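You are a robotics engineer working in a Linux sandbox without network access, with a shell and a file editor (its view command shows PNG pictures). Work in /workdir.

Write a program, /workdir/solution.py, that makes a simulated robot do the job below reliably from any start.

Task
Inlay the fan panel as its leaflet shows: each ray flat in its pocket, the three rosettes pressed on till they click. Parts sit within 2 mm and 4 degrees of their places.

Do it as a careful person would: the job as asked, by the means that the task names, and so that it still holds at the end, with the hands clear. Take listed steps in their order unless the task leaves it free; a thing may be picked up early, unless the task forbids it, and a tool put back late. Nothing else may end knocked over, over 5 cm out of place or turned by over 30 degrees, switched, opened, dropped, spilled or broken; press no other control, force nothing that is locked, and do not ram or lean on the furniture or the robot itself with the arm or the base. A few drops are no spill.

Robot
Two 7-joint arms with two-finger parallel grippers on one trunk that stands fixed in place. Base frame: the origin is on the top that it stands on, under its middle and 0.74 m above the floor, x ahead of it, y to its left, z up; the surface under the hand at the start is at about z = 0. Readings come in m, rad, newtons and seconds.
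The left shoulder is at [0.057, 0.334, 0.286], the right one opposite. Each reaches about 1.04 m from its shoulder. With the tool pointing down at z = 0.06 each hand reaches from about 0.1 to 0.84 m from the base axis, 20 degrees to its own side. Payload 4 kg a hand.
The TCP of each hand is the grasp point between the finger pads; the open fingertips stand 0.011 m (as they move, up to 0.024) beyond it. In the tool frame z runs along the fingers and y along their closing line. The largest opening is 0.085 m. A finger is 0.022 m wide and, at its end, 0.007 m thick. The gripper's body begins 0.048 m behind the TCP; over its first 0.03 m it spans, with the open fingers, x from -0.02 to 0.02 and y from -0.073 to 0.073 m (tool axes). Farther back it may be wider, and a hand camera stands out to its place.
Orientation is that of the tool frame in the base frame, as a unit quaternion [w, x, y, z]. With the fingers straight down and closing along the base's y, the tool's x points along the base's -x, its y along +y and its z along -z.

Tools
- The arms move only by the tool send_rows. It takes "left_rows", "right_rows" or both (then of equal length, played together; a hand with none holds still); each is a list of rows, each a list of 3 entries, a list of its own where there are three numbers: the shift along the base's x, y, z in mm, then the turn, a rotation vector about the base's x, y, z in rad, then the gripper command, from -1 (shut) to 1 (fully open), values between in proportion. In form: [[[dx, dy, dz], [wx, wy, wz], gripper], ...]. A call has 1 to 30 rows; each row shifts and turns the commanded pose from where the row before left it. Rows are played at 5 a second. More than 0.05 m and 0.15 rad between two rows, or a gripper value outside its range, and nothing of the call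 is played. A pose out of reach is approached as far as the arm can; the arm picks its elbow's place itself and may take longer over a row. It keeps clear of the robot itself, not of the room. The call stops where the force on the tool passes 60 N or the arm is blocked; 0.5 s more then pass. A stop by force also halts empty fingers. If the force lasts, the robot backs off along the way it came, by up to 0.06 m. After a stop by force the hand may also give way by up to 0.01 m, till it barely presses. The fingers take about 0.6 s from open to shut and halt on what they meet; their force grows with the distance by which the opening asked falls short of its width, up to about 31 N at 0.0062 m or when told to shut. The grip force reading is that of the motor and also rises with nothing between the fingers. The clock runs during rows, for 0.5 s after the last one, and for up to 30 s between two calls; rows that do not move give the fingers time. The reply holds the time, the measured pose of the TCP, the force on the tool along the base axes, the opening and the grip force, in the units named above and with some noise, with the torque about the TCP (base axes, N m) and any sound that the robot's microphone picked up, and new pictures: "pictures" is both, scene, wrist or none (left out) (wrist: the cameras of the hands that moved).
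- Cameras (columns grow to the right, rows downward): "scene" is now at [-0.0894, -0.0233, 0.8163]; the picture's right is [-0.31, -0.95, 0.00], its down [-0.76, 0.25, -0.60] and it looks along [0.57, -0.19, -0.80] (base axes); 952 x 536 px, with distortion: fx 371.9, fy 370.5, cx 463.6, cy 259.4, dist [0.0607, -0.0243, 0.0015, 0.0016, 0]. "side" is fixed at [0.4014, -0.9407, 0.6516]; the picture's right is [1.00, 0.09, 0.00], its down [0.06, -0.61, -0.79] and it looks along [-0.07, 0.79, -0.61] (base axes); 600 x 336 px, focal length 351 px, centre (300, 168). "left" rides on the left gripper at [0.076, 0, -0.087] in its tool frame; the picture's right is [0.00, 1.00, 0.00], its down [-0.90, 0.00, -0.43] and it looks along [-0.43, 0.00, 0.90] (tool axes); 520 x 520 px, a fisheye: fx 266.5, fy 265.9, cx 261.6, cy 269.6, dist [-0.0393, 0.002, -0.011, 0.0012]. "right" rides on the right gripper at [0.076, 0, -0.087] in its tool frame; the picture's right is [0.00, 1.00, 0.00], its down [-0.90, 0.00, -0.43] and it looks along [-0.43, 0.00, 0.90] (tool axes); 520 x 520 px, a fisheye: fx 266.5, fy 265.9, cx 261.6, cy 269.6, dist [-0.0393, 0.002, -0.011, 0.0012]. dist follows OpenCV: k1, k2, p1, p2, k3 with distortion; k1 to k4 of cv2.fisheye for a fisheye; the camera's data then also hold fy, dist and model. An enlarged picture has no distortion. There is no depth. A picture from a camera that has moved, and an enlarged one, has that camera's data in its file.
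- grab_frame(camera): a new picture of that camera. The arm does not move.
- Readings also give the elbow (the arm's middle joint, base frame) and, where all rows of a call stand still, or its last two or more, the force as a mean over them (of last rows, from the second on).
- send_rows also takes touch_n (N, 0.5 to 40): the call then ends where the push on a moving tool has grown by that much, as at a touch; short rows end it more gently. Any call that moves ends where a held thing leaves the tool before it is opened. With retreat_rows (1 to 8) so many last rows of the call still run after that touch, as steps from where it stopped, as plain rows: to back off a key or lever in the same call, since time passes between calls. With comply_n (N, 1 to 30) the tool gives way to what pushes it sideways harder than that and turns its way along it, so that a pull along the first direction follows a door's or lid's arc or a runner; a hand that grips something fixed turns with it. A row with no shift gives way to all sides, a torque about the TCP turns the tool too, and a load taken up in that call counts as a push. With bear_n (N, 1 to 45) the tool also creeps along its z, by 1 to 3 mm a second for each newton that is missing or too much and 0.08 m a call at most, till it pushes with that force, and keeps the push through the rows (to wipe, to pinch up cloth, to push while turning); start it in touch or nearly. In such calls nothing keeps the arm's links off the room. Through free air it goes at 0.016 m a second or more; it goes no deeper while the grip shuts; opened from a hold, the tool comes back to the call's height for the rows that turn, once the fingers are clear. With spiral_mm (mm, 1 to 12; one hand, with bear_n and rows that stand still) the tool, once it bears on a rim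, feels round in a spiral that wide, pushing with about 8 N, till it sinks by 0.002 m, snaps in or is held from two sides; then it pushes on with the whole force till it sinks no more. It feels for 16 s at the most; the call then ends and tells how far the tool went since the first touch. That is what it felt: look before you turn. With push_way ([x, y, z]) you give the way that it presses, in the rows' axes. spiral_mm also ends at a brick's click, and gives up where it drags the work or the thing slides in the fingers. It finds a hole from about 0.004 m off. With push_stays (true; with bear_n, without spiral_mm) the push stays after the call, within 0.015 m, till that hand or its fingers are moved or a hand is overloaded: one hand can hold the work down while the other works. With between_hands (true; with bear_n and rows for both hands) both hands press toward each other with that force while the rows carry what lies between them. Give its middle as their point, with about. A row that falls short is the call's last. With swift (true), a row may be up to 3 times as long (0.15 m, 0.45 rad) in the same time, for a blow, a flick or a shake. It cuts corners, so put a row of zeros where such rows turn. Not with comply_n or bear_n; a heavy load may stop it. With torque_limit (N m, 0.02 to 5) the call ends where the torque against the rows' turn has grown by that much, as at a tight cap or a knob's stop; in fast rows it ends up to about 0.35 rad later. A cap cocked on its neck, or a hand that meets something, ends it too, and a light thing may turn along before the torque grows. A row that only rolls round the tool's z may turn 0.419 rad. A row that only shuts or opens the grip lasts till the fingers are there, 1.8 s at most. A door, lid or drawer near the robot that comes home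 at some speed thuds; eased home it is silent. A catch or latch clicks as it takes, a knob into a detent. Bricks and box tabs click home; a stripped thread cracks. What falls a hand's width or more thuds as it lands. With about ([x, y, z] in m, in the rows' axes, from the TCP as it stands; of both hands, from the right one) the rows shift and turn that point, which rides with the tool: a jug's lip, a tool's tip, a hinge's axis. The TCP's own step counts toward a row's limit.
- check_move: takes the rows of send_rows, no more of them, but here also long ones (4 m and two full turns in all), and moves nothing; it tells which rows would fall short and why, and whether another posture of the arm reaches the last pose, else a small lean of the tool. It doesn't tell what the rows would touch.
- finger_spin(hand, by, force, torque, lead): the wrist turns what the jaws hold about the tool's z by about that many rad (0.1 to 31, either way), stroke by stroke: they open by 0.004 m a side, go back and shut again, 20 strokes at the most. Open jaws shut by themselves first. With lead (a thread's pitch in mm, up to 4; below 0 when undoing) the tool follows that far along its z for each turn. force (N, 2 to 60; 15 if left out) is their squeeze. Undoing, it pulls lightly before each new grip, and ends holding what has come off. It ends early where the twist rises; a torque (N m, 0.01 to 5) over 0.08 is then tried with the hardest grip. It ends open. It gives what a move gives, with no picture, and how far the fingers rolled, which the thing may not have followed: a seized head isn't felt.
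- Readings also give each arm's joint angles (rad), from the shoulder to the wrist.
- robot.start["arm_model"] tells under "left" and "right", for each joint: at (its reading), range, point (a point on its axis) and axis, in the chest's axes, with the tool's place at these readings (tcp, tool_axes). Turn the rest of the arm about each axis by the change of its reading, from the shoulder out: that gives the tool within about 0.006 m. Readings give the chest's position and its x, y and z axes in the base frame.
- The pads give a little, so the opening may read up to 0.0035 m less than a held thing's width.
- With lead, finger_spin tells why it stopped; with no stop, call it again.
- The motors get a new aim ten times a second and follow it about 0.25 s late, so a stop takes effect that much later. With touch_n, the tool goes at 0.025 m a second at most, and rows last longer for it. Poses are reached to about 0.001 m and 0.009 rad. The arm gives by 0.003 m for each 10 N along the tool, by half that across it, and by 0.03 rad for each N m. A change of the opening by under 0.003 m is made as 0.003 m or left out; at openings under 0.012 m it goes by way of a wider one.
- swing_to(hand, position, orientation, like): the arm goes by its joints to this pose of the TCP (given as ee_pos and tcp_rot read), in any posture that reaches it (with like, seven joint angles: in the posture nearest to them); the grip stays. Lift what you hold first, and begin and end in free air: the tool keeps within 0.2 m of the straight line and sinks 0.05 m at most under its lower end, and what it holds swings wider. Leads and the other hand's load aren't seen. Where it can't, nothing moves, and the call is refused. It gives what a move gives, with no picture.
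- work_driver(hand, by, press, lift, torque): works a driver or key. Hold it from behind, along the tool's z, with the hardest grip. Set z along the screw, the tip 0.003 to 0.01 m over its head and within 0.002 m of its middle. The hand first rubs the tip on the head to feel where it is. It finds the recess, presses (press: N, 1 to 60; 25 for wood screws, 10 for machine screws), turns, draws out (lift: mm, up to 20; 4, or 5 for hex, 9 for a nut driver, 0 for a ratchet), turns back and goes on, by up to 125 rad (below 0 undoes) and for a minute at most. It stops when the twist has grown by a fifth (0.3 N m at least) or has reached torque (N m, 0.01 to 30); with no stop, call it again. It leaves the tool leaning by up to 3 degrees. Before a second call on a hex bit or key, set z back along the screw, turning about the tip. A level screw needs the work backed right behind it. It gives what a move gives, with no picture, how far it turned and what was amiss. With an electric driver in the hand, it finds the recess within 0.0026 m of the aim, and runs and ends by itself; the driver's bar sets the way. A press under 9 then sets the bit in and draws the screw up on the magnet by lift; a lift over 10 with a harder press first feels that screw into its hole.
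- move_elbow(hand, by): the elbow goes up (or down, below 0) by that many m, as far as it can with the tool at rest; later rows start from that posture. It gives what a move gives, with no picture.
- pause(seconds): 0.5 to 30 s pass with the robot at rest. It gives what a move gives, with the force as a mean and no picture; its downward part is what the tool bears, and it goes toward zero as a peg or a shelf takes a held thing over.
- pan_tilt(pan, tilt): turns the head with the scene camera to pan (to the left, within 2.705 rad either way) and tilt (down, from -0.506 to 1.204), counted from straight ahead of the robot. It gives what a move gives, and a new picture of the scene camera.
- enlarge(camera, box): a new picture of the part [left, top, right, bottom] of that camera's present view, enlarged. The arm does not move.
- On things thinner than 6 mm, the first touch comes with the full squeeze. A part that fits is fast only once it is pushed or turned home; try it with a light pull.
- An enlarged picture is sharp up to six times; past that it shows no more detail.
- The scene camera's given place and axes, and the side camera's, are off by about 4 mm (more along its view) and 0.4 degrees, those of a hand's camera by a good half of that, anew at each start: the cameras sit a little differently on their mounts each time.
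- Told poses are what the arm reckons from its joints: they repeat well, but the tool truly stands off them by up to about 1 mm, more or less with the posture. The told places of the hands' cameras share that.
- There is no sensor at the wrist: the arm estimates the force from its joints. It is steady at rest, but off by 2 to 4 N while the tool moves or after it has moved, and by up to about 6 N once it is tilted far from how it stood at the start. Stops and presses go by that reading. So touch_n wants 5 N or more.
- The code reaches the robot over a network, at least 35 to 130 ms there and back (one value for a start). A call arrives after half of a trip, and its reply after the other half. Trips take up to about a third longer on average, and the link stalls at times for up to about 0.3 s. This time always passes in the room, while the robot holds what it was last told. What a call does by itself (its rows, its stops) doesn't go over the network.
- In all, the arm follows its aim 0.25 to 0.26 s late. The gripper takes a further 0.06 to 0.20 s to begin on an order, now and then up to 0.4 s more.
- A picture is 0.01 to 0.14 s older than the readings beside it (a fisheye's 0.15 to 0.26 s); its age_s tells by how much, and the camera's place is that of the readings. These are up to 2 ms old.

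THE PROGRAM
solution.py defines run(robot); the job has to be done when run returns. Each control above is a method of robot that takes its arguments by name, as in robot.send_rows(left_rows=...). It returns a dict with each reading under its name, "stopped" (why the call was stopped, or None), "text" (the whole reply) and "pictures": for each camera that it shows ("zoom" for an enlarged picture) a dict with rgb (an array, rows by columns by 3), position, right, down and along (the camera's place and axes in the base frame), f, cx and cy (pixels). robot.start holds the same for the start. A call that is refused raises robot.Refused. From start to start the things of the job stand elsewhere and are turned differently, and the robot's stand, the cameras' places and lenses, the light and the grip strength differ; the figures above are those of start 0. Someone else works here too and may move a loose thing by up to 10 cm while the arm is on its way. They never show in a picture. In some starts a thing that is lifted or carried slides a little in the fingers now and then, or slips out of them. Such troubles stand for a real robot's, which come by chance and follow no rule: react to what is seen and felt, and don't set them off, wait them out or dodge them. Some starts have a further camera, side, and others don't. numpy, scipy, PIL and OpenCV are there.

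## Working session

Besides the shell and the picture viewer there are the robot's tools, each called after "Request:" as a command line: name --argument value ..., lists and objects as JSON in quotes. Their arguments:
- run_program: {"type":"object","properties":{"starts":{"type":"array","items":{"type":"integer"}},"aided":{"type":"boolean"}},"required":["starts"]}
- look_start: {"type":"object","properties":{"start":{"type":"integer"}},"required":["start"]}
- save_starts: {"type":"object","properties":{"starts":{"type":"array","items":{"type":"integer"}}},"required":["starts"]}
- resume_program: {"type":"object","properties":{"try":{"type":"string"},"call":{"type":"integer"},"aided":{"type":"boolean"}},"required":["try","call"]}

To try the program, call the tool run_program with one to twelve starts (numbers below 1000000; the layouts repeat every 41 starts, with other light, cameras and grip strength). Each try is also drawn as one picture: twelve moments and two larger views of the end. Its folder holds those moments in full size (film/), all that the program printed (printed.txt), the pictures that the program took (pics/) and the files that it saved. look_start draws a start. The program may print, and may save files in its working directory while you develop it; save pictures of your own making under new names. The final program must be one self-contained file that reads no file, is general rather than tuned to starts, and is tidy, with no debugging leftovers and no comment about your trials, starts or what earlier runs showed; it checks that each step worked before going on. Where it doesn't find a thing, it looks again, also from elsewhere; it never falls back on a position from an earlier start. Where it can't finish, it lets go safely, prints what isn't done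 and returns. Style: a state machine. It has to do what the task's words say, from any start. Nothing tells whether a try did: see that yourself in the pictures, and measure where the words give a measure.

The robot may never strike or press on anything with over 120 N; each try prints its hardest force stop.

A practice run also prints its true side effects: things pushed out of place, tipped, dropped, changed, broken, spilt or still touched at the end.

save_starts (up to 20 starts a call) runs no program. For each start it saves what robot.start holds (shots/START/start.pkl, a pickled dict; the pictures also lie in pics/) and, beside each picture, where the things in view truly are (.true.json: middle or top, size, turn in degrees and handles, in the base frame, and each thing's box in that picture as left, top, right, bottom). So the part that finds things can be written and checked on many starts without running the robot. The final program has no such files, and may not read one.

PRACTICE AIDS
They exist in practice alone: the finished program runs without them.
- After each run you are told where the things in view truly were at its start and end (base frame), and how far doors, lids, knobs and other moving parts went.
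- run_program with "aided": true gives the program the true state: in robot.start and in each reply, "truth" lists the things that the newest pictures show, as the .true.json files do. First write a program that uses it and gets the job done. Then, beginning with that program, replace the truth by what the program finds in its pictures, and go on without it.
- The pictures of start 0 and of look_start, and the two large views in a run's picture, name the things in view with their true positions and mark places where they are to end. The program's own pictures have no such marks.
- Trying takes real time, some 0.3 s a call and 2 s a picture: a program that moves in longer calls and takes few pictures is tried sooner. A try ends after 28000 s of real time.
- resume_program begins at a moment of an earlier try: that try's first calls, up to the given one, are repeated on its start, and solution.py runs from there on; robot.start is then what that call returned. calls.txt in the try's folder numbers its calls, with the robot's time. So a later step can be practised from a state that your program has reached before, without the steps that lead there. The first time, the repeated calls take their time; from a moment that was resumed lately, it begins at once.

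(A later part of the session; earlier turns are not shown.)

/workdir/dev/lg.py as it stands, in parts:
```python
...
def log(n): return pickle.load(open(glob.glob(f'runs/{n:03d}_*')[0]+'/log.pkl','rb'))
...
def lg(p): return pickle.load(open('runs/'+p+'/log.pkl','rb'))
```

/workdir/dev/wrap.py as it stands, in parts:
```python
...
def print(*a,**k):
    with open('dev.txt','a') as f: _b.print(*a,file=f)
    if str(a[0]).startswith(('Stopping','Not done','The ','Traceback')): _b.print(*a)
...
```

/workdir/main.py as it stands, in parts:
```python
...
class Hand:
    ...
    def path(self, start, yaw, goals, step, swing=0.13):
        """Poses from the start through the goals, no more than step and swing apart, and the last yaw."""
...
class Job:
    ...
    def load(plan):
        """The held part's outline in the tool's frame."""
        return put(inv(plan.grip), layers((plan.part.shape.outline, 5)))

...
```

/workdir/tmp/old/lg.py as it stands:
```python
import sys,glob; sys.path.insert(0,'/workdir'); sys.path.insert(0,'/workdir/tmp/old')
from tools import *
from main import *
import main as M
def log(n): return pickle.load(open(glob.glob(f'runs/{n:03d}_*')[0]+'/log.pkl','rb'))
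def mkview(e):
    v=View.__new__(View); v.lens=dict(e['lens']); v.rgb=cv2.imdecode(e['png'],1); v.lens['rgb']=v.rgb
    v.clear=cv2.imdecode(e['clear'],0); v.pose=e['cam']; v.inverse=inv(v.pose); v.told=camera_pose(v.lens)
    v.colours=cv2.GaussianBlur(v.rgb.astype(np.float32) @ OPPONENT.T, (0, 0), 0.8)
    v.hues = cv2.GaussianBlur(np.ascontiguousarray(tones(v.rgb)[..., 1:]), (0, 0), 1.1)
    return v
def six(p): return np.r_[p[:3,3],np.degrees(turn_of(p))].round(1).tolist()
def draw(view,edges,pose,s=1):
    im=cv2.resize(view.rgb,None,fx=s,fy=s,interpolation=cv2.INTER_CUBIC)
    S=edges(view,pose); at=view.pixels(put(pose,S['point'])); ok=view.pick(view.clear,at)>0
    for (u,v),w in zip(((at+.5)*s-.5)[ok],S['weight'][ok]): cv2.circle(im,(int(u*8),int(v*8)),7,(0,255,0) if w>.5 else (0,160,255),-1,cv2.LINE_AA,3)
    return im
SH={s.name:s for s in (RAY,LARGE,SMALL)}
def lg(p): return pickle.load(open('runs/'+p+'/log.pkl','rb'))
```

View /workdir/runs/045_start105/film.png

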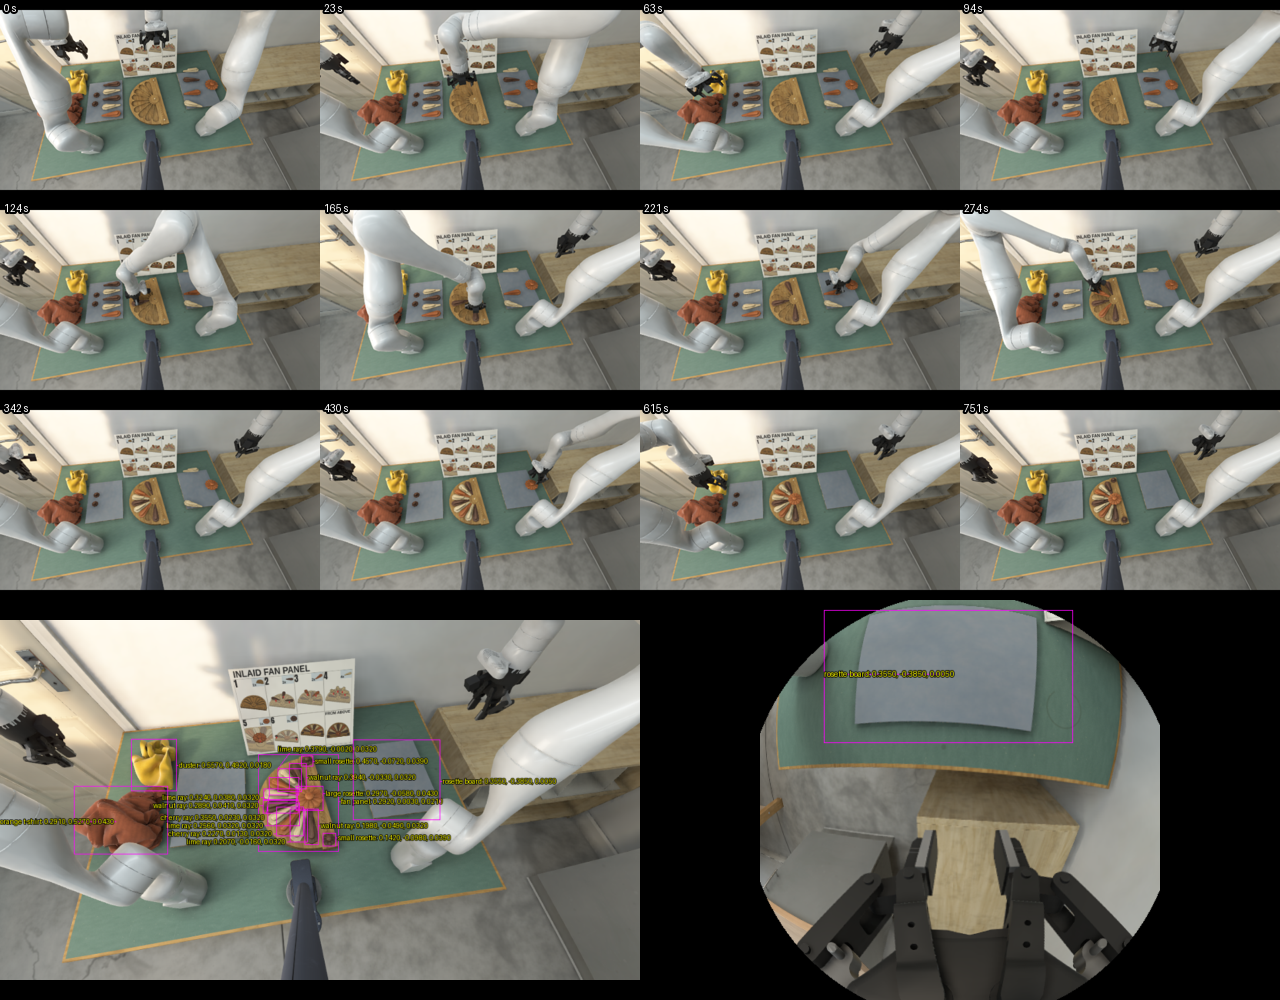

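```bash
cd /workdir && awk '/c28[0-9]\]/{p=1} /c346\]/{p=0} p' runs/045_start105/dev.txt | cut -c1-220 | head -150
```

```text
[456 c288] check 
    #89 panel sup 1.00 [297.3, -58.2, 0.3, 0.1, 0.0, 4.8]
        truth-est [-0.9  0.9 -0.5] yaw 95.0 tilt 0
    #90 large rosette sup 0.97 moved [0.3, -0.3, -0.3, 0.2, 0.1, -0.1] at [297.8 -58.9  32. ] yaw 4.7 tilt 0.3 w 37.6
[456 c290] tick_off 
[456 c290] choose 
[465 c293] approach left left small rosette cost 2 from [332. 353.   5.] lean 0
        truth-est [2.9 0.2 3.8] yaw -102.0 tilt 0
    #91 small rosette sup 0.39 moved [-3.6, 0.7, -0.2, -0.0, -0.1, 0.5] at [328.1 351.8   4.7] yaw 33.0 tilt 0.1 w 36.7
        truth-est [2.3 0.3 1.4] yaw -102.0 tilt 0
    #92 small rosette sup 0.52 moved [-2.8, -0.1, 2.2, -2.3, -1.7, 0.4] at [329.3 351.5   7.1] yaw 33.0 tilt 2.9 w 36.7
    #93 small rosette sup 0.28 moved [-8.5, -22.0, 8.4, 16.1, -1.4, -1.4] at [317.4 359.5   1.9] yaw 32.5 tilt 144.0 w 36.7
    #94 small rosette sup 0.28 moved [24.4, -20.9, 5.0, 23.8, 5.6, -12.8] at [310.8 360.3  -4. ] yaw 125.9 tilt 144.7 w 36.7
    #95 small rosette sup 0.24 moved [23.0, 5.5, 5.9, -1.2, 15.6, 0.8] at [315.4 349.4   2.6] yaw -148.3 tilt 143.6 w 36.7
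    #96 small rosette sup 0.47 moved [4.9, 9.9, 12.7, -41.0, 34.5, 2.9] at [327.5 351.5   8.3] yaw -58.1 tilt 174.6 w 36.7
    #97 small rosette sup 0.48 moved [-3.0, 4.2, 11.4, -60.0, 3.9, -1.4] at [328.8 351.8  14. ] yaw 32.3 tilt 171.0 w 36.7
    #98 small rosette sup 0.36 moved [-4.2, 2.3, 10.2, -4.0, -10.0, 2.4] at [332.1 351.6  14.4] yaw 114.2 tilt 137.7 w 36.7
    #99 small rosette sup 0.33 moved [-8.5, -0.9, 15.5, -29.8, -13.6, -13.2] at [331.2 351.8   8.1] yaw -136.5 tilt 130.4 w 36.7
    #100 small rosette sup 0.33 moved [-24.8, -7.5, 18.0, 1.5, -12.1, -8.4] at [320.8 361.5  -4.7] yaw -45.8 tilt 136.4 w 36.7
[468 c295] look_around 
    #101 parts [('ws', 400, 347, 0.97), ('ws', 329, 352, 0.92)]
[486 c297] choose 
[486 c298] approach left left small rosette cost 2 from [329. 352.   4.] lean 0
        truth-est [3.  0.  4.3] yaw -102.0 tilt 0
    #102 small rosette sup 0.39 moved [-0.8, 0.6, -0.1, 0.0, -0.0, 1.0] at [328.  352.    4.2] yaw 33.1 tilt 0.0 w 37.6
        truth-est [2.4 0.1 1.6] yaw -102.0 tilt 0
    #103 small rosette sup 0.51 moved [0.2, -0.2, 2.7, -2.1, -2.6, 0.5] at [329.2 351.8   7. ] yaw 32.7 tilt 3.3 w 37.6
    #104 small rosette sup 0.28 moved [-10.3, -27.9, 8.4, 17.5, 11.7, -0.5] at [311.3 360.4  -3.5] yaw 40.5 tilt 144.2 w 37.6
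    #105 small rosette sup 0.31 moved [24.5, -18.2, 6.7, 23.0, 5.3, -12.4] at [311.  360.6  -4.2] yaw 125.0 tilt 144.2 w 37.6
    #106 small rosette sup 0.30 moved [27.2, 9.8, 8.1, 10.7, 16.5, 1.8] at [309.8 351.5  -2.7] yaw -151.9 tilt 143.6 w 37.6
    #107 small rosette sup 0.29 moved [5.0, 6.6, 11.0, -26.5, 12.9, 4.3] at [327.3 349.8  10.4] yaw -55.3 tilt 153.8 w 37.6
    #108 small rosette sup 0.48 moved [-0.2, 6.1, 12.8, -50.9, -2.1, 0.0] at [328.6 352.   11. ] yaw 33.0 tilt 177.9 w 37.6
    #109 small rosette sup 0.35 moved [-7.3, 6.4, 12.0, -3.4, -1.0, -3.1] at [331.3 350.7   8.7] yaw 112.5 tilt 131.1 w 37.6
    #110 small rosette sup 0.33 moved [-10.7, -0.5, 14.1, -27.0, -15.7, -12.6] at [330.4 352.3   6.6] yaw -137.9 tilt 133.7 w 37.6
    #111 small rosette sup 0.28 moved [-21.2, -9.3, 14.5, 1.8, -11.1, -8.1] at [322.5 361.4  -2.2] yaw -45.8 tilt 136.2 w 37.6
[490 c300] look_around 
    #112 parts [('ws', 401, 347, 0.97), ('ws', 329, 352, 0.98)]
[507 c302] choose 
[507 c303] approach left left small rosette cost 2 from [329. 352.   4.] lean 0
        truth-est [ 2.9 -0.   3.6] yaw -102.0 tilt 0
    #113 small rosette sup 0.40 moved [-1.3, 0.6, 1.0, 0.0, -0.0, 0.1] at [328.1 352.    4.9] yaw 33.4 tilt 0.0 w 36.7
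        truth-est [ 2.3 -0.   1. ] yaw -102.0 tilt 0
    #114 small rosette sup 0.52 moved [-0.3, -0.2, 3.7, -2.2, -2.5, -0.4] at [329.3 351.9   7.5] yaw 33.0 tilt 3.3 w 36.7
    #115 small rosette sup 0.30 moved [-10.9, -27.5, 7.7, 17.2, 10.8, -1.3] at [311.  360.4  -3.1] yaw 41.7 tilt 144.2 w 36.7
    #116 small rosette sup 0.30 moved [24.2, -22.9, 3.0, 4.4, 1.8, -10.6] at [306.  358.   -4.8] yaw 121.8 tilt 132.1 w 36.7
    #117 small rosette sup 0.29 moved [28.8, 10.8, 8.0, 10.3, 18.8, -1.1] at [308.9 351.7  -4.2] yaw -147.4 tilt 145.5 w 36.7
    #118 small rosette sup 0.41 moved [5.4, 9.3, 14.4, -42.5, 33.3, 5.1] at [326.6 351.7   6.3] yaw -58.7 tilt 172.0 w 36.7
    #119 small rosette sup 0.41 moved [-2.1, 7.7, 14.7, -49.7, -3.8, 3.3] at [327.3 351.8   8.2] yaw 32.1 tilt 174.8 w 36.7
    #120 small rosette sup 0.35 moved [-2.5, 2.7, 8.2, -10.0, -15.3, 2.3] at [331.3 352.   15.4] yaw 117.7 tilt 145.6 w 36.7
    #121 small rosette sup 0.38 moved [-9.2, -0.8, 13.2, -29.0, -13.9, -12.1] at [331.  352.2   8. ] yaw -136.9 tilt 131.4 w 36.7
    #122 small rosette sup 0.35 moved [-24.6, -8.9, 16.7, 1.7, -12.7, -7.8] at [320.1 361.8  -5.6] yaw -45.9 tilt 137.0 w 36.7
[511 c305] look_around 
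    #123 parts [('ws', 400, 347, 1.0), ('ws', 329, 352, 0.93)]
[528 c307] choose 
[528 c308] approach left left small rosette cost 2 from [329. 352.   5.] lean 0
        truth-est [3.4 0.6 4.6] yaw -102.0 tilt 0
    #124 small rosette sup 0.39 moved [-1.9, 0.5, -0.7, 0.2, -0.0, 1.4] at [327.5 351.4   3.9] yaw 33.2 tilt 0.2 w 37.2
        truth-est [2.8 0.6 1.9] yaw -102.0 tilt 0
    #125 small rosette sup 0.52 moved [-0.9, -0.3, 2.0, -2.2, -2.1, 1.1] at [328.8 351.2   6.6] yaw 32.9 tilt 3.0 w 37.2
    #126 small rosette sup 0.27 moved [-11.9, -29.4, 9.1, 17.6, 11.8, -2.0] at [310.3 360.1  -4.7] yaw 41.3 tilt 144.4 w 37.2
    #127 small rosette sup 0.32 moved [25.8, -25.4, 4.1, 3.5, 2.9, -11.5] at [305.1 358.   -6.9] yaw 122.0 tilt 132.4 w 37.2
    #128 small rosette sup 0.26 moved [27.7, 9.0, 7.4, 9.2, 16.8, 1.5] at [310.  350.5  -2.3] yaw -151.7 tilt 144.1 w 37.2
    #129 small rosette sup 0.34 moved [5.7, 11.1, 14.7, -38.0, 33.1, 1.7] at [325.3 351.1   5.6] yaw -58.3 tilt 175.9 w 37.2
    #130 small rosette sup 0.56 moved [-1.1, 5.9, 12.0, -51.6, -0.4, -0.6] at [328.6 351.2  12. ] yaw 32.5 tilt 179.6 w 37.2
    #131 small rosette sup 0.34 moved [-8.2, 6.1, 13.8, -3.2, -1.6, -3.5] at [330.4 350.2   7.6] yaw 112.9 tilt 131.4 w 37.2
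    #132 small rosette sup 0.38 moved [-9.8, -1.2, 14.3, -29.7, -14.7, -13.8] at [330.7 351.4   7.6] yaw -137.1 tilt 131.1 w 37.2
    #133 small rosette sup 0.34 moved [-26.2, -9.2, 18.2, 3.4, -11.7, -8.1] at [319.3 361.6  -6.9] yaw -46.3 tilt 137.8 w 37.2
[532 c310] look_around 
    #134 parts [('ws', 400, 347, 1.0), ('ws', 329, 352, 0.97)]
[550 c312] choose 
[550 c313] approach left left small rosette cost 2 from [329. 352.   4.] lean 0
        truth-est [ 3.3 -0.5  3.4] yaw -102.0 tilt 0
    #135 small rosette sup 0.39 moved [-1.5, 1.0, 1.5, -0.0, -0.1, 1.1] at [327.7 352.5   5.1] yaw 33.3 tilt 0.1 w 37.6
        truth-est [ 2.9 -0.5  1.2] yaw -102.0 tilt 0
    #136 small rosette sup 0.51 moved [-0.6, 0.3, 3.7, -2.1, -2.5, 0.7] at [328.8 352.4   7.3] yaw 33.0 tilt 3.3 w 37.6
    #137 small rosette sup 0.29 moved [-6.3, -20.9, 7.1, 16.1, -0.9, -1.3] at [317.  360.3   2.2] yaw 32.6 tilt 144.1 w 37.6
    #138 small rosette sup 0.29 moved [25.3, -23.7, 2.8, 3.6, 2.7, -10.3] at [305.1 359.1  -6. ] yaw 121.0 tilt 132.3 w 37.6
    #139 small rosette sup 0.32 moved [29.3, 11.3, 7.8, 9.3, 18.4, -1.0] at [308.2 352.5  -4.9] yaw -148.3 tilt 145.3 w 37.6
    #140 small rosette sup 0.37 moved [4.3, 8.8, 13.7, -39.4, 33.9, 2.4] at [326.1 352.3   7.3] yaw -58.3 tilt 175.6 w 37.6
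    #141 small rosette sup 0.35 moved [0.4, 8.6, 12.5, -14.0, -30.4, 12.1] at [330.6 351.4   8.5] yaw 46.3 tilt 130.7 w 37.6
    #142 small rosette sup 0.40 moved [-3.1, 3.0, 9.8, -9.9, -12.8, 0.2] at [330.4 352.2  13.6] yaw 117.1 tilt 144.0 w 37.6
    #143 small rosette sup 0.34 moved [-8.9, -0.4, 13.4, -28.5, -13.9, -13.8] at [330.5 352.6   7.7] yaw -136.0 tilt 131.2 w 37.6
    #144 small rosette sup 0.32 moved [-25.9, -8.5, 16.7, 3.3, -12.1, -7.7] at [319.1 362.8  -6.4] yaw -46.5 tilt 138.1 w 37.6
[554 c315] look_around 
    #145 parts [('ws', 400, 347, 1.0), ('ws', 329, 352, 0.98)]
[572 c317] choose 
[572 c318] approach left left small rosette cost 2 from [329. 352.   4.] lean 0
        truth-est [3.1 0.4 3.5] yaw -102.0 tilt 0
    #146 small rosette sup 0.40 moved [-1.3, 0.0, 0.9, 0.0, -0.0, 0.8] at [327.9 351.6   5. ] yaw 33.1 tilt 0.0 w 38.1
        truth-est [2.5 0.4 1. ] yaw -102.0 tilt 0
    #147 small rosette sup 0.51 moved [-0.5, -0.8, 3.4, -2.5, -1.1, 0.8] at [329.  351.3   7.5] yaw 33.1 tilt 2.7 w 38.1
    #148 small rosette sup 0.29 moved [-11.1, -27.9, 8.8, 18.4, 10.1, 0.6] at [310.9 360.1  -3.9] yaw 38.8 tilt 145.2 w 38.1
    #149 small rosette sup 0.30 moved [24.5, -24.0, 3.7, 3.7, 2.5, -11.0] at [305.5 357.9  -5.7] yaw 121.7 tilt 132.3 w 38.1
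    #150 small rosette sup 0.31 moved [29.5, 10.2, 8.1, 9.5, 18.5, -1.1] at [308.6 351.4  -4.7] yaw -148.1 tilt 145.4 w 38.1
    #151 small rosette sup 0.35 moved [5.3, 10.3, 14.1, -37.2, 34.2, 1.4] at [325.3 351.3   6.2] yaw -58.0 tilt 177.2 w 38.1
    #152 small rosette sup 0.41 moved [-2.3, 8.2, 14.5, -49.2, -3.6, 2.3] at [326.9 351.3   8.1] yaw 31.9 tilt 175.1 w 38.1
    #153 small rosette sup 0.35 moved [-7.6, 5.7, 12.3, -2.1, -2.4, -2.7] at [330.8 350.5   8.5] yaw 113.3 tilt 131.1 w 38.1
    #154 small rosette sup 0.37 moved [-9.1, -1.5, 13.2, -29.7, -14.8, -12.9] at [330.9 351.6   8.2] yaw -137.5 tilt 131.4 w 38.1
    #155 small rosette sup 0.36 moved [-25.0, -9.0, 17.5, 3.0, -12.2, -7.7] at [319.6 361.6  -6.1] yaw -46.5 tilt 137.8 w 38.1
[576 c320] look_around 
    #156 parts [('ws', 401, 347, 1.0), ('ws', 330, 352, 0.99)]
[593 c322] choose 
[593 c323] approach left left small rosette cost 2 from [330. 352.   4.] lean 0
        truth-est [3.  0.2 3.3] yaw -102.0 tilt 0
    #157 small rosette sup 0.37 moved [-1.7, 0.6, 1.1, -0.0, -0.0, -0.7] at [328.  351.8   5.2] yaw 33.1 tilt 0.0 w 37.6
        truth-est [2.3 0.3 0.6] yaw -102.0 tilt 0
    #158 small rosette sup 0.53 moved [-0.6, -0.1, 3.8, -2.0, -2.8, -1.2] at [329.3 351.7   7.9] yaw 32.6 tilt 3.4 w 37.6
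    #159 small rosette sup 0.33 moved [-11.6, -28.3, 8.0, 17.5, 10.0, -0.6] at [310.6 360.   -3.7] yaw 41.1 tilt 144.5 w 37.6
    #160 small rosette sup 0.31 moved [24.6, -23.7, 2.9, 4.8, 1.6, -10.6] at [305.6 357.6  -5.2] yaw 122.2 tilt 132.3 w 37.6
    #161 small rosette sup 0.29 moved [28.8, 11.2, 7.3, 12.2, 18.2, 1.1] at [308.6 351.4  -3.6] yaw -149.8 tilt 144.8 w 37.6
    #162 small rosette sup 0.34 moved [4.7, 10.4, 14.0, -36.9, 33.7, 3.5] at [325.5 351.4   6.6] yaw -58.4 tilt 176.0 w 37.6
    #163 small rosette sup 0.52 moved [-1.0, 3.2, 10.9, -60.7, 3.8, 0.3] at [328.6 352.   14.3] yaw 32.2 tilt 170.7 w 37.6
    #164 small rosette sup 0.37 moved [-3.4, 2.8, 9.4, -9.5, -13.0, 2.0] at [331.  351.5  14.3] yaw 117.1 tilt 143.8 w 37.6
    #165 small rosette sup 0.36 moved [-8.7, -0.9, 13.2, -28.9, -13.0, -11.7] at [331.1 351.9   8.6] yaw -136.5 tilt 130.8 w 37.6
    #166 small rosette sup 0.32 moved [-25.1, -8.6, 17.3, 1.4, -13.1, -7.5] at [319.8 361.4  -5.9] yaw -46.0 tilt 137.0 w 37.6
[597 c325] look_around 
    #167 parts [('ws', 400, 347, 1.0), ('ws', 329, 352, 0.92)]
[615 c327] choose 
[615 c328] approach left left small rosette cost 2 from [329. 352.   4.] lean 0
        truth-est [3.1 0.4 3.6] yaw -102.0 tilt 0
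    #168 small rosette sup 0.38 moved [-1.4, 0.6, 0.8, 0.2, -0.0, 0.5] at [327.9 351.7   4.9] yaw 33.1 tilt 0.2 w 37.6
        truth-est [2.5 0.4 0.8] yaw -102.0 tilt 0
    #169 small rosette sup 0.52 moved [-0.4, -0.2, 3.6, -1.9, -2.5, 0.1] at [329.2 351.5   7.7] yaw 32.7 tilt 3.2 w 37.6
    #170 small rosette sup 0.30 moved [-11.3, -28.1, 8.0, 17.8, 11.2, -0.5] at [310.7 360.2  -3.5] yaw 40.6 tilt 144.6 w 37.6
    #171 small rosette sup 0.31 moved [24.9, -23.7, 3.2, 4.0, 2.4, -10.4] at [305.5 358.   -5.4] yaw 121.3 tilt 132.3 w 37.6
    #172 small rosette sup 0.30 moved [29.4, 10.9, 8.1, 9.6, 18.7, -1.2] at [308.5 351.5  -4.6] yaw -147.8 tilt 145.5 w 37.6
    #173 small rosette sup 0.44 moved [4.7, 7.5, 13.2, -41.2, 35.1, 2.6] at [327.3 351.4   8.7] yaw -57.9 tilt 174.7 w 37.6
    #174 small rosette sup 0.45 moved [-1.8, 7.2, 14.0, -51.1, -4.4, 2.2] at [327.6 351.4   9.3] yaw 32.6 tilt 175.2 w 37.6
    #175 small rosette sup 0.31 moved [-6.5, 6.0, 11.5, 0.5, -1.8, -0.6] at [331.7 351.    9.6] yaw 111.2 tilt 128.9 w 37.6
    #176 small rosette sup 0.35 moved [-8.9, -1.1, 13.0, -29.7, -13.9, -13.1] at [331.1 351.7   8.6] yaw -136.6 tilt 130.7 w 37.6
    #177 small rosette sup 0.30 moved [-21.6, -8.5, 14.8, 0.9, -11.5, -8.3] at [321.9 361.2  -2.3] yaw -45.5 tilt 135.7 w 37.6
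[619 c330] look_around 
    #178 parts [('ws', 401, 347, 0.98), ('ws', 330, 352, 0.94)]
[635 c332] choose 
[635 c333] approach left left small rosette cost 2 from [330. 352.   5.] lean 0
        truth-est [2.6 0.3 3.6] yaw -102.0 tilt 0
    #179 small rosette sup 0.44 moved [-1.2, 0.3, 0.3, -0.0, -0.0, 0.2] at [328.4 351.7   4.9] yaw 32.7 tilt 0.0 w 37.2
        truth-est [2.2 0.4 1.3] yaw -102.0 tilt 0
    #180 small rosette sup 0.49 moved [-0.4, -0.5, 2.6, -1.8, -2.3, -0.0] at [329.4 351.6   7.2] yaw 32.5 tilt 2.9 w 37.2
    #181 small rosette sup 0.30 moved [-11.3, -28.4, 8.8, 17.6, 11.1, -1.4] at [311.1 360.1  -3.7] yaw 41.2 tilt 144.5 w 37.2
    #182 small rosette sup 0.30 moved [23.8, -18.5, 6.2, 23.6, 5.3, -13.2] at [311.2 360.   -3.3] yaw 126.3 tilt 144.3 w 37.2
    #183 small rosette sup 0.29 moved [29.0, 9.9, 8.1, 9.9, 18.2, -0.6] at [309.4 351.1  -3.8] yaw -148.6 tilt 145.1 w 37.2
    #184 small rosette sup 0.34 moved [5.5, 10.5, 14.4, -37.2, 33.3, 2.2] at [325.8 351.3   6.3] yaw -58.3 tilt 176.1 w 37.2
    #185 small rosette sup 0.49 moved [-1.8, 8.2, 14.3, -49.8, -4.5, 2.6] at [327.9 351.4   8.8] yaw 32.2 tilt 174.6 w 37.2
    #186 small rosette sup 0.35 moved [-7.6, 5.9, 12.3, -1.7, -2.1, -2.3] at [331.5 350.6   9. ] yaw 112.9 tilt 130.7 w 37.2
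    #187 small rosette sup 0.36 moved [-9.6, -1.3, 13.6, -28.8, -14.3, -12.7] at [331.3 351.7   8.2] yaw -137.2 tilt 131.6 w 37.2
    #188 small rosette sup 0.33 moved [-25.2, -9.3, 17.6, 2.6, -12.3, -7.7] at [320.1 361.6  -6. ] yaw -46.4 tilt 137.6 w 37.2
[639 c335] look_around 
    #189 parts [('ws', 400, 347, 0.97), ('ws', 329, 352, 1.0)]
[655 c337] choose 
```

```bash
cd /workdir && ls runs/045_start105/fit_09[12]* runs/045_start105/fit_101* && cat dev/show.py && python3 dev/show.py runs/045_start105 91 92 101 124
```

```text
runs/045_start105/fit_091_approach.jpg
runs/045_start105/fit_092_approach.jpg
runs/045_start105/fit_101_look_around.jpg
import sys,glob; sys.path.insert(0,'/workdir')
from tools import *
run=glob.glob(f'runs/{int(sys.argv[1]):03d}_*')[0] if sys.argv[1].isdigit() else sys.argv[1]
ims=[cv2.imread(glob.glob(f'{run}/fit_{int(n):03d}_*')[0])[...,::-1] for n in sys.argv[2:]]
sheet(ims,min(3,len(ims)),'v.png',(520,520),['']*len(ims))
```

View /workdir/v.png

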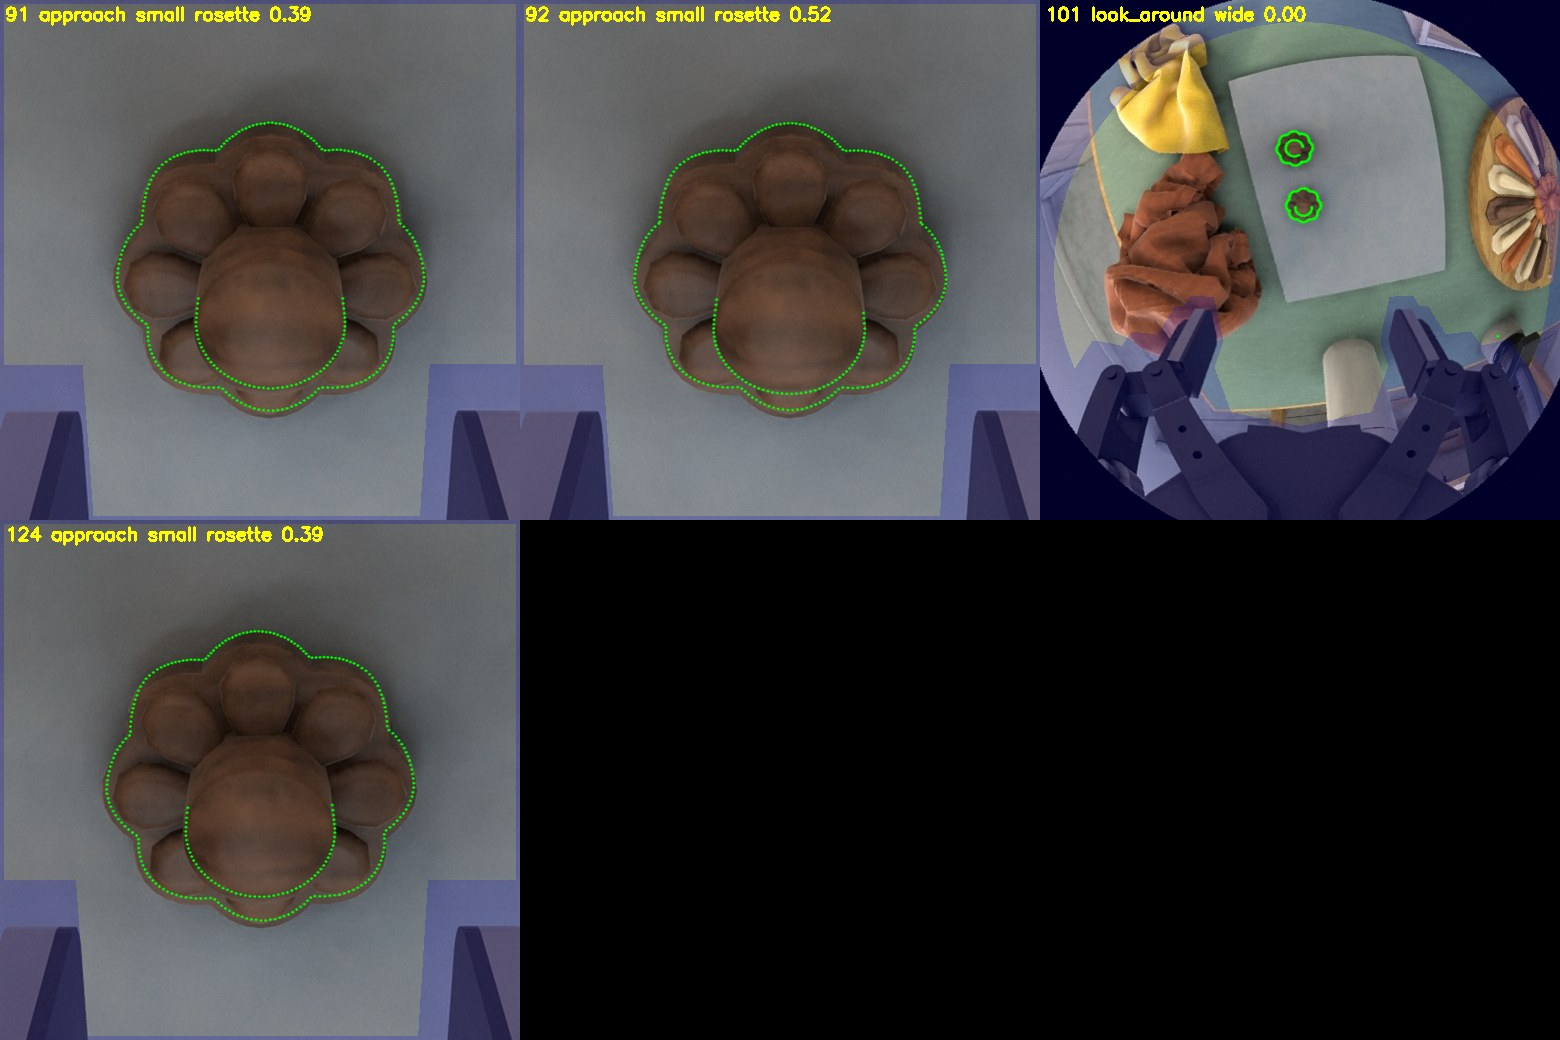

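```bash
cd /workdir && cat dev/lg.py; ls dev; python3 - <<'E'
import pickle,cv2,numpy as np
L=pickle.load(open('runs/045_start105/log.pkl','rb')) if False else None
E
cat > /tmp/z.py <<'E'
import sys; sys.path.insert(0,'/workdir'); sys.path.insert(0,'/workdir/dev')
import pickle,cv2,numpy as np
L=pickle.load(open('/workdir/runs/045_start105/log.pkl','rb'))
e=L[91]; im=cv2.imdecode(e['png'],1)[...,::-1]
print(im.shape)
c=im[100:440,100:440]
big=cv2.resize(c,None,fx=3,fy=3,interpolation=cv2.INTER_CUBIC)
rgb=cv2.imdecode(e['png'],1).astype(np.float32); lg=np.log(rgb+4); h=(lg[...,0]-lg[...,1])
hv=np.clip((cv2.GaussianBlur(h,(0,0),1.1)+0.1)*400,0,255).astype(np.uint8)[100:440,100:440]
hv=cv2.resize(hv,None,fx=3,fy=3)
cv2.imwrite('/workdir/v.png',np.hstack([np.clip(big*1.6,0,255).astype(np.uint8),cv2.cvtColor(hv,cv2.COLOR_GRAY2BGR)]))
E
python3 /tmp/z.py
```

```text
import sys,glob; sys.path.insert(0,'/workdir')
from tools import *
from main import *
import main as M
def log(n): return pickle.load(open(glob.glob(f'runs/{n:03d}_*')[0]+'/log.pkl','rb'))
def mkview(e):
    v=View.__new__(View); v.lens=dict(e['lens']); v.rgb=cv2.imdecode(e['png'],1); v.lens['rgb']=v.rgb
    v.clear=cv2.imdecode(e['clear'],0); v.pose=e['cam']; v.inverse=inv(v.pose); v.told=camera_pose(v.lens)
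    v.colours=cv2.GaussianBlur(v.rgb.astype(np.float32) @ OPPONENT.T, (0, 0), 0.8)
    v.hues = cv2.GaussianBlur(np.ascontiguousarray(tones(v.rgb)[..., 1:]), (0, 0), 1.1)
    return v
def six(p): return np.r_[p[:3,3],np.degrees(turn_of(p))].round(1).tolist()
def draw(view,edges,pose,s=1):
    im=cv2.resize(view.rgb,None,fx=s,fy=s,interpolation=cv2.INTER_CUBIC)
    S=edges(view,pose); at=view.pixels(put(pose,S['point'])); ok=view.pick(view.clear,at)>0
    for (u,v),w in zip(((at+.5)*s-.5)[ok],S['weight'][ok]): cv2.circle(im,(int(u*8),int(v*8)),7,(0,255,0) if w>.5 else (0,160,255),-1,cv2.LINE_AA,3)
    return im
SH={s.name:s for s in (RAY,LARGE,SMALL)}
def lg(p): return pickle.load(open('runs/'+p+'/log.pkl','rb'))
anom.py
anom2.py
col.py
d.sh
e.sh
e1.py
e2.py
e3.py
geo.py
gpanel.py
gray.py
gros.py
layouts.py
lg.py
lib0.py
main_v1.py
main_v2.py
main_v3.py
main_v4.py
main_v5.py
main_v6.py
main_v7.py
mkappr.py
mkpan.py
mkplan.py
mkset.py
p1.py
p_alias.py
p_drop.py
p_one.py
p_rim.py
p_ros.py
p_turn.py
p_watch.py
show.py
sum.py
t_alias.py
t_appr.py
t_cal.py
t_col.py
t_dip.py
t_fit.py
t_flip.py
t_held.py
t_insp.py
t_leaf.py
t_leaf2.py
t_mask.py
t_near.py
t_pan.py
t_plan.py
t_roll.py
t_ros.py
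t_seat.py
t_start.py
t_var.py
t_wide.py
t_z.py
wrap.py
x.py
x2.py
x3.py
(520, 520, 3)
```

View /workdir/v.png

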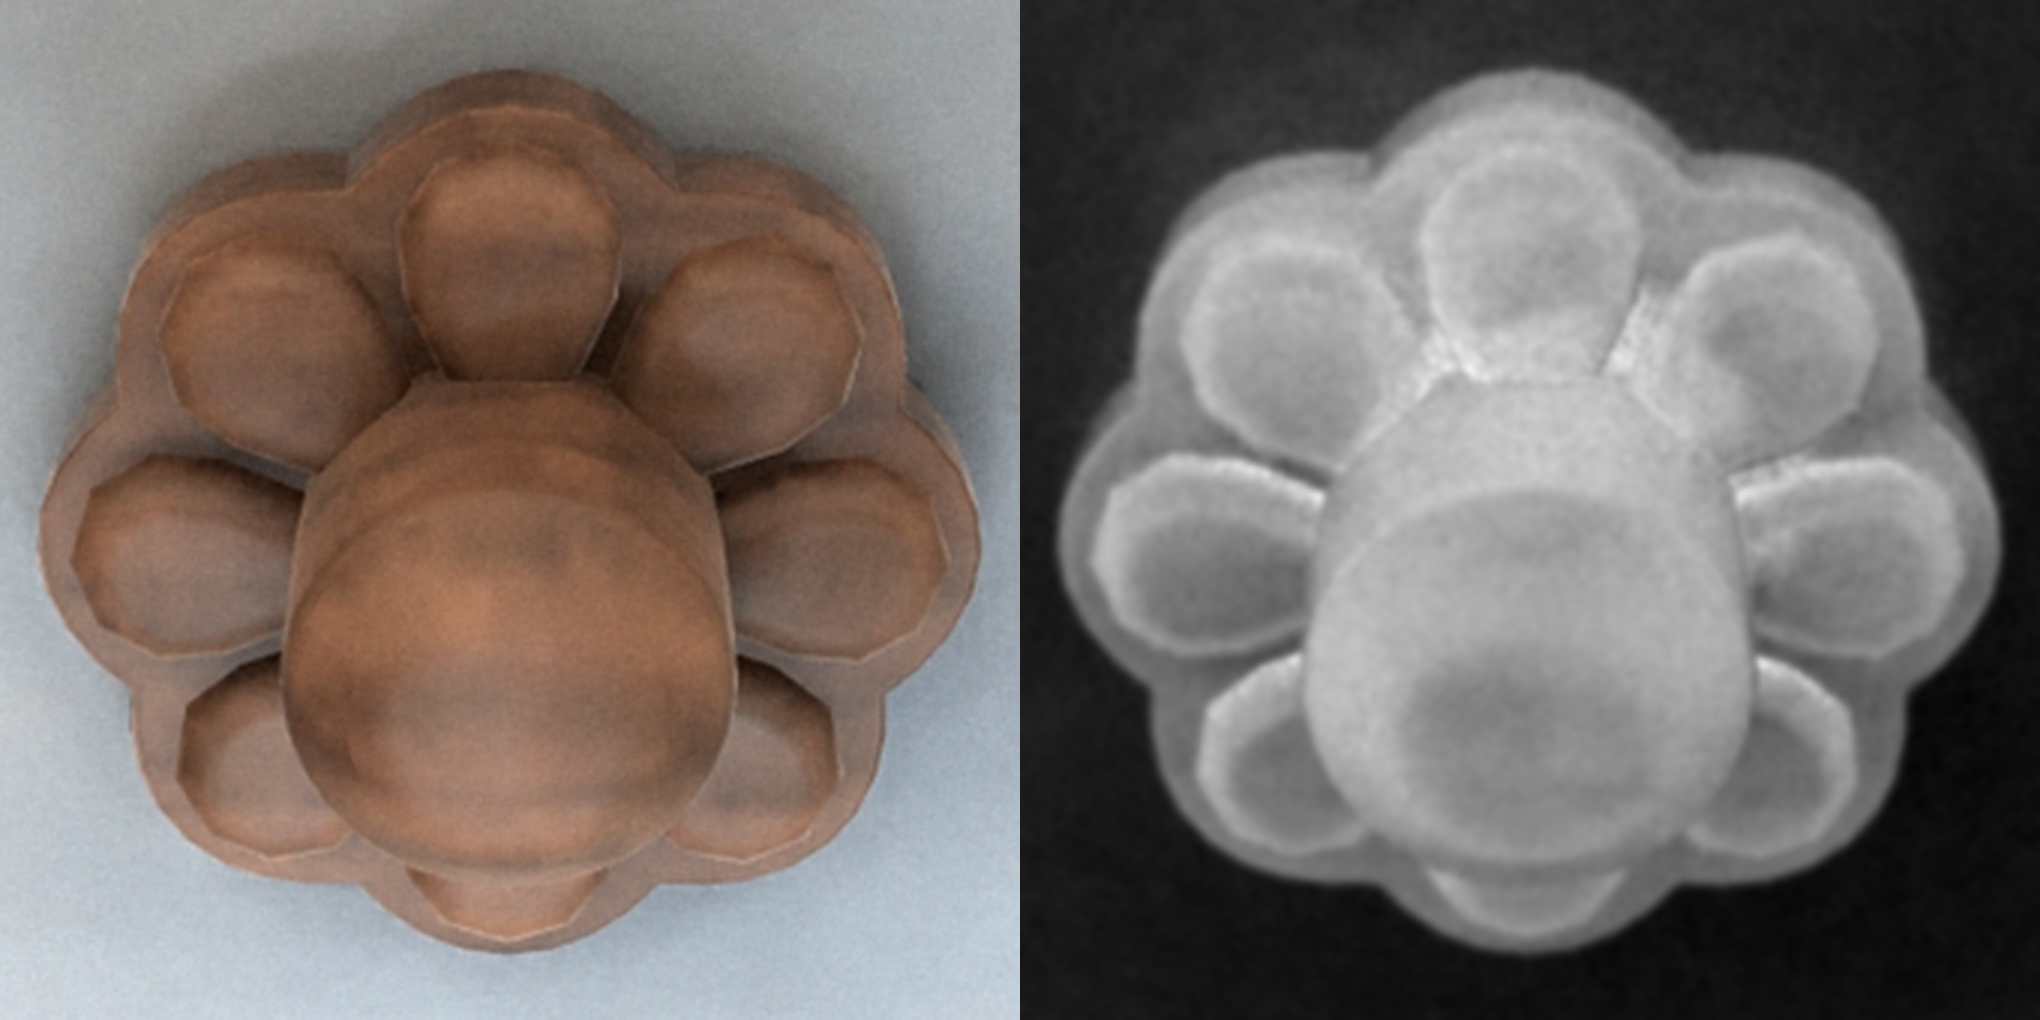

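```bash
cd /workdir && cat dev/t_appr.py; echo ------; cat dev/mkappr.py; echo -----; cat dev/t_held.py; echo ----; cat dev/mkset.py; echo ---; cat dev/t_var.py; ls -la *.pkl dev/*.pkl /tmp/*.pkl 2>/dev/null; du -sh runs; df -h . | tail -1
```

```text
import sys; sys.path.insert(0,'/workdir')
import pickle, numpy as np, cv2, time
cv2.setNumThreads(1)
exec(open(sys.argv[1]).read())
def mkview(e):
    v=View.__new__(View); v.lens=dict(e['lens']); v.rgb=cv2.imdecode(e['png'],1); v.lens['rgb']=v.rgb
    v.clear=cv2.imdecode(e['clear'],0); v.pose=e['cam']; v.inverse=inv(v.pose); v.told=camera_pose(v.lens)
    v.colours=cv2.GaussianBlur(v.rgb.astype(np.float32) @ OPPONENT.T, (0, 0), 0.8)
    v.hues = cv2.GaussianBlur(np.ascontiguousarray(tones(v.rgb)[..., 1:]), (0, 0), 1.1)
    return v
SH={s.name:s for s in (RAY,LARGE,SMALL)}
S=pickle.load(open('tmp/appr.pkl','rb')); R=[]; t0=time.time()
for e in S:
    sh=SH[e['kind']]; views,pose=[],e['guess']
    for x in e['es']:
        view=mkview(x)
        if either_way_up.__code__.co_argcount==4: found,s=either_way_up(partial(fit_part,views+[view],sh),sh,pose,LYING)
        else: found,s=either_way_up(partial(fit_part,views+[view],sh,spread=LYING),sh,pose)
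        if s>0.55: views,pose=views+[view],found
    d=1000*np.array(e['true']['centre'])-put(pose,(0,0,11.5))
    R.append([norm(d[:2]),d[2],np.degrees(tilt_of(pose))-e['true']['tilt'],s])
R=np.array(R); pickle.dump(R,open(f'tmp/appr_{sys.argv[2]}.pkl','wb'))
K=np.array([e['kind'] for e in S]); flat=np.array([e['true']['tilt']<=2 for e in S])
for k in SH:
    r=R[(K==k)&flat]; print(sys.argv[2],k,len(r),'xy rms %.2f max %.1f  z rms %.2f max %.1f tilt rms %.2f max %.1f sup %.3f min %.2f'%(np.sqrt((r[:,0]**2).mean()),r[:,0].max(),np.sqrt((r[:,1]**2).mean()),abs(r[:,1]).max(),np.sqrt((r[:,2]**2).mean()),abs(r[:,2]).max(),r[:,3].mean(),r[:,3].min()))
for e,r in zip(S,R):
    if e['true']['tilt']>2 or r[0]>3 or abs(r[1])>4 or abs(r[2])>4: print('  ',sys.argv[2],e['run'],e['n'],e['kind'][:1],len(e['es']),e['true']['tilt'],r.round(2))
print('t',time.time()-t0)
------
import sys; sys.path.insert(0,'/workdir/dev')
from lg import *
import os
S=[]
for d in sorted(glob.glob('runs/0[23]*')):
    if not os.path.exists(d+'/log.pkl'): continue
    try: L=pickle.load(open(d+'/log.pkl','rb'))
    except Exception as x: continue
    groups=[]
    for n,e in enumerate(L):
        if e['state']!='approach' or e['kind'] not in SH or not e['hand'].get('truth'): groups.append(None); continue
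        key=e['png'].tobytes()[:4000]
        if groups and groups[-1] and groups[-1][0]==key: continue
        groups.append((key,n,e))
    k=0
    while k<len(groups):
        g=groups[k]; k+=1
        if not g: continue
        es=[g[2]]
        if g[2]['kind']=='ray' and k<len(groups) and groups[k] and 50<norm((groups[k][2]['hand']['pose']-g[2]['hand']['pose'])[:3,3])<64: es.append(groups[k][2]); k+=1
        tr=[t for t in es[-1]['hand']['truth'] if es[0]['kind'] in t['name'] and norm(1000*np.array(t['centre'])-put(es[0]['guess'],(0,0,11.5)))<20]
        if tr: S.append(dict(run=d[5:],n=g[1],es=[{k:e[k] for k in('png','clear','lens','cam')} for e in es],kind=es[0]['kind'],guess=es[0]['guess'],true=tr[0]))
print(len(S),sum(e['true']['tilt']>2 for e in S),[(e['run'],e['n'],e['kind'][:1],len(e['es']),e['true']['tilt']) for e in S if e['true']['tilt']>2])
rng=np.random.default_rng(0)
bad={('024_start4',11),('037_start13',11),('039_start10',11),('039_start11',24),('026_start1',65)}
S=[e for e in S if e['true']['tilt']>2 or rng.random()<0.4 or (e['run'],e['n']) in bad]; print(len(S))
pickle.dump(S,open('tmp/appr.pkl','wb'))
-----
import sys; sys.path.insert(0,'/workdir/dev')
from lg import *
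rows=[]
for run in sys.argv[1:]:
    L=lg(run)
    for n,e in enumerate(L):
        if e['kind']!='ray' or e['state'] not in('grasp','carry','align') or not e['hand']['truth'] or e['support']<0.5: continue
        tr=[t for t in e['hand']['truth'] if 'ray' in t['name'] and 'board' not in t['name'] and norm(1000*np.array(t['centre'])-put(e['pose'],(0,0,11.5)))<9]
        if not tr: continue
        c=1000*np.array(tr[0]['centre']); v=mkview(e); g=e['guess']
        side=(inv(g)@e['hand']['pose'])[0,0]>0
        out=[(c-put(g,(0,0,11.5)))[2]]
        for sp in (HELD_RAY,(6,6,4,0.002,0.004,0.15),(6,6,4,0.002,0.0015,0.15)):
            p,s=fit_part([v],RAY,g,sp); out+=[(c-put(p,(0,0,11.5)))[2],s,np.degrees(turn_of(inv(g)@p)[1])]
        rows.append([side]+out)
        if max(abs(out[0]),abs(out[1]),abs(out[4]),abs(out[7]))>1.7 or min(out[2],out[5],out[8])<0.75: print(run,n,e['state'],'wide' if side else 'tip',np.round(out,2))
R=np.array(rows,float)
for s in(0,1):
    r=R[(R[:,0]==s)&(abs(R[:,1])<1.7)]; print('wide' if s else 'tip',len(r),'dz rms',np.sqrt((r[:,[1,2,5,8]]**2).mean(0)).round(2),'sup',r[:,[3,6,9]].mean(0).round(3),'pitch rms',np.sqrt((r[:,[4,7,10]]**2).mean(0)).round(2))
----
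import sys,glob; sys.path.insert(0,'/workdir/dev')
from lg import *
out=[]; seen=set(); rng=np.random.default_rng(0)
for d in sorted(glob.glob('runs/*/log.pkl')):
    run=d.split('/')[1]
    if run[:3] not in sys.argv[1:]: continue
    for n,e in enumerate(pickle.load(open(d,'rb'))):
        if e.get('kind') not in SH or not e['hand']['truth']: continue
        sh=SH[e['kind']]
        if e['state']=='approach' and sh is RAY: continue
        key=(run,e['hand']['pose'].tobytes())
        if key in seen: continue
        seen.add(key)
        tr=[t for t in e['hand']['truth'] if sh.name in t['name'] and 'board' not in t['name'] and norm(1000*np.array(t['centre'])-put(e['guess'],(0,0,11.5)))<16]
        if not tr or e['hand']['opening']<8 or toppled(e['guess']): continue
        c=1000*np.array(tr[0]['centre']); dd=c-put(e['pose'],(0,0,11.5))
        e=dict(e,run=run,n=n,true=c,tilt=tr[0]['tilt'],wood=tr[0]['name']); e['good']=norm(dd[:2])<2.2 and abs(dd[2])<2 and e['support']>0.85
        e['hand']=dict(e['hand'],truth=None)
        if not e['good'] or rng.random()<(0.4 if 'lime' in e['wood'] or 'small' in e['wood'] else 0.15): out.append(e)
print(len(out),sum(e['good'] for e in out)); pickle.dump(out,open('tmp/heldsub.pkl','wb'))
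---
import sys; sys.path.insert(0,'/workdir')
import pickle, numpy as np, cv2, time
cv2.setNumThreads(1)
var=sys.argv[1]; src=open('main.py').read()
A='''        within = self.profiles(self.hues, at, normal, offsets - 2.5)
        foreign = np.nan_to_num(norm(within - samples["hue"][:, None], axis=2) / 0.1) ** 4
'''
assert A in src
D=lambda line:f'norm(self.profiles(self.hues, {line}, normal, offsets - 2.5) - samples["hue"][:, None], axis=2)'
B={'none':'0','now':D('at'),'top':D('wall_top'),'min':f'np.minimum({D("at")},{D("wall_top")})','nowall':D('at')+'*(norm(wall_top-at,axis=1,keepdims=True)<3)',
   'nowall2':D('at')+'*(((at-wall_top)*normal).sum(1,keepdims=True)<2)'}[var]
exec(src.replace(A,f'        foreign = np.nan_to_num({B} / {sys.argv[2]}) ** 4\n'))
def mkview(e):
    v=View.__new__(View); v.lens=dict(e['lens']); v.rgb=cv2.imdecode(e['png'],1); v.lens['rgb']=v.rgb
    v.clear=cv2.imdecode(e['clear'],0); v.pose=e['cam']; v.inverse=inv(v.pose); v.told=camera_pose(v.lens)
    v.colours=cv2.GaussianBlur(v.rgb.astype(np.float32) @ OPPONENT.T, (0, 0), 0.8)
    v.hues = cv2.GaussianBlur(np.ascontiguousarray(tones(v.rgb)[..., 1:]), (0, 0), 1.1)
    return v
SH={s.name:s for s in (RAY,LARGE,SMALL)}
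def held(view,shape,g,state):
    pose, support = fit_part([view], shape, g, LYING if state=='approach' else HELD_RAY if shape is RAY else HELD)
    if shape is RAY and support < 0.8:
        slipped = fit_part([view], shape, g, SLIPPED_RAY)
        if slipped[1] > support + 0.1: pose, support = slipped
    return pose,support
S=pickle.load(open('tmp/heldsub.pkl','rb')); R=[]; t0=time.time()
for e in S:
    p,s=held(mkview(e),SH[e['kind']],e['guess'],e['state']); d=e['true']-put(p,(0,0,11.5))
    R.append([norm(d[:2]),abs(d[2]),abs(np.degrees(tilt_of(p))-e['tilt']),s])
R=np.array(R); pickle.dump(R,open(f'tmp/var_{"_".join(sys.argv[1:])}.pkl','wb'))
lim=np.where(['start20' in e['run'] for e in S],5,3); bad=(R[:,0]>lim)|(R[:,1]>3)|(R[:,2]>4)|(R[:,3]<0.55)
W=np.array([e['wood'] for e in S])
print(sys.argv[1:],*[f'{w}: {bad[W==w].sum()}/{(W==w).sum()} sup {R[W==w,3].mean():.3f};' for w in sorted(set(W))],'t %.0f'%(time.time()-t0))
7.6G	runs
/dev/vda        252G  9.7G   72G  12% /
```

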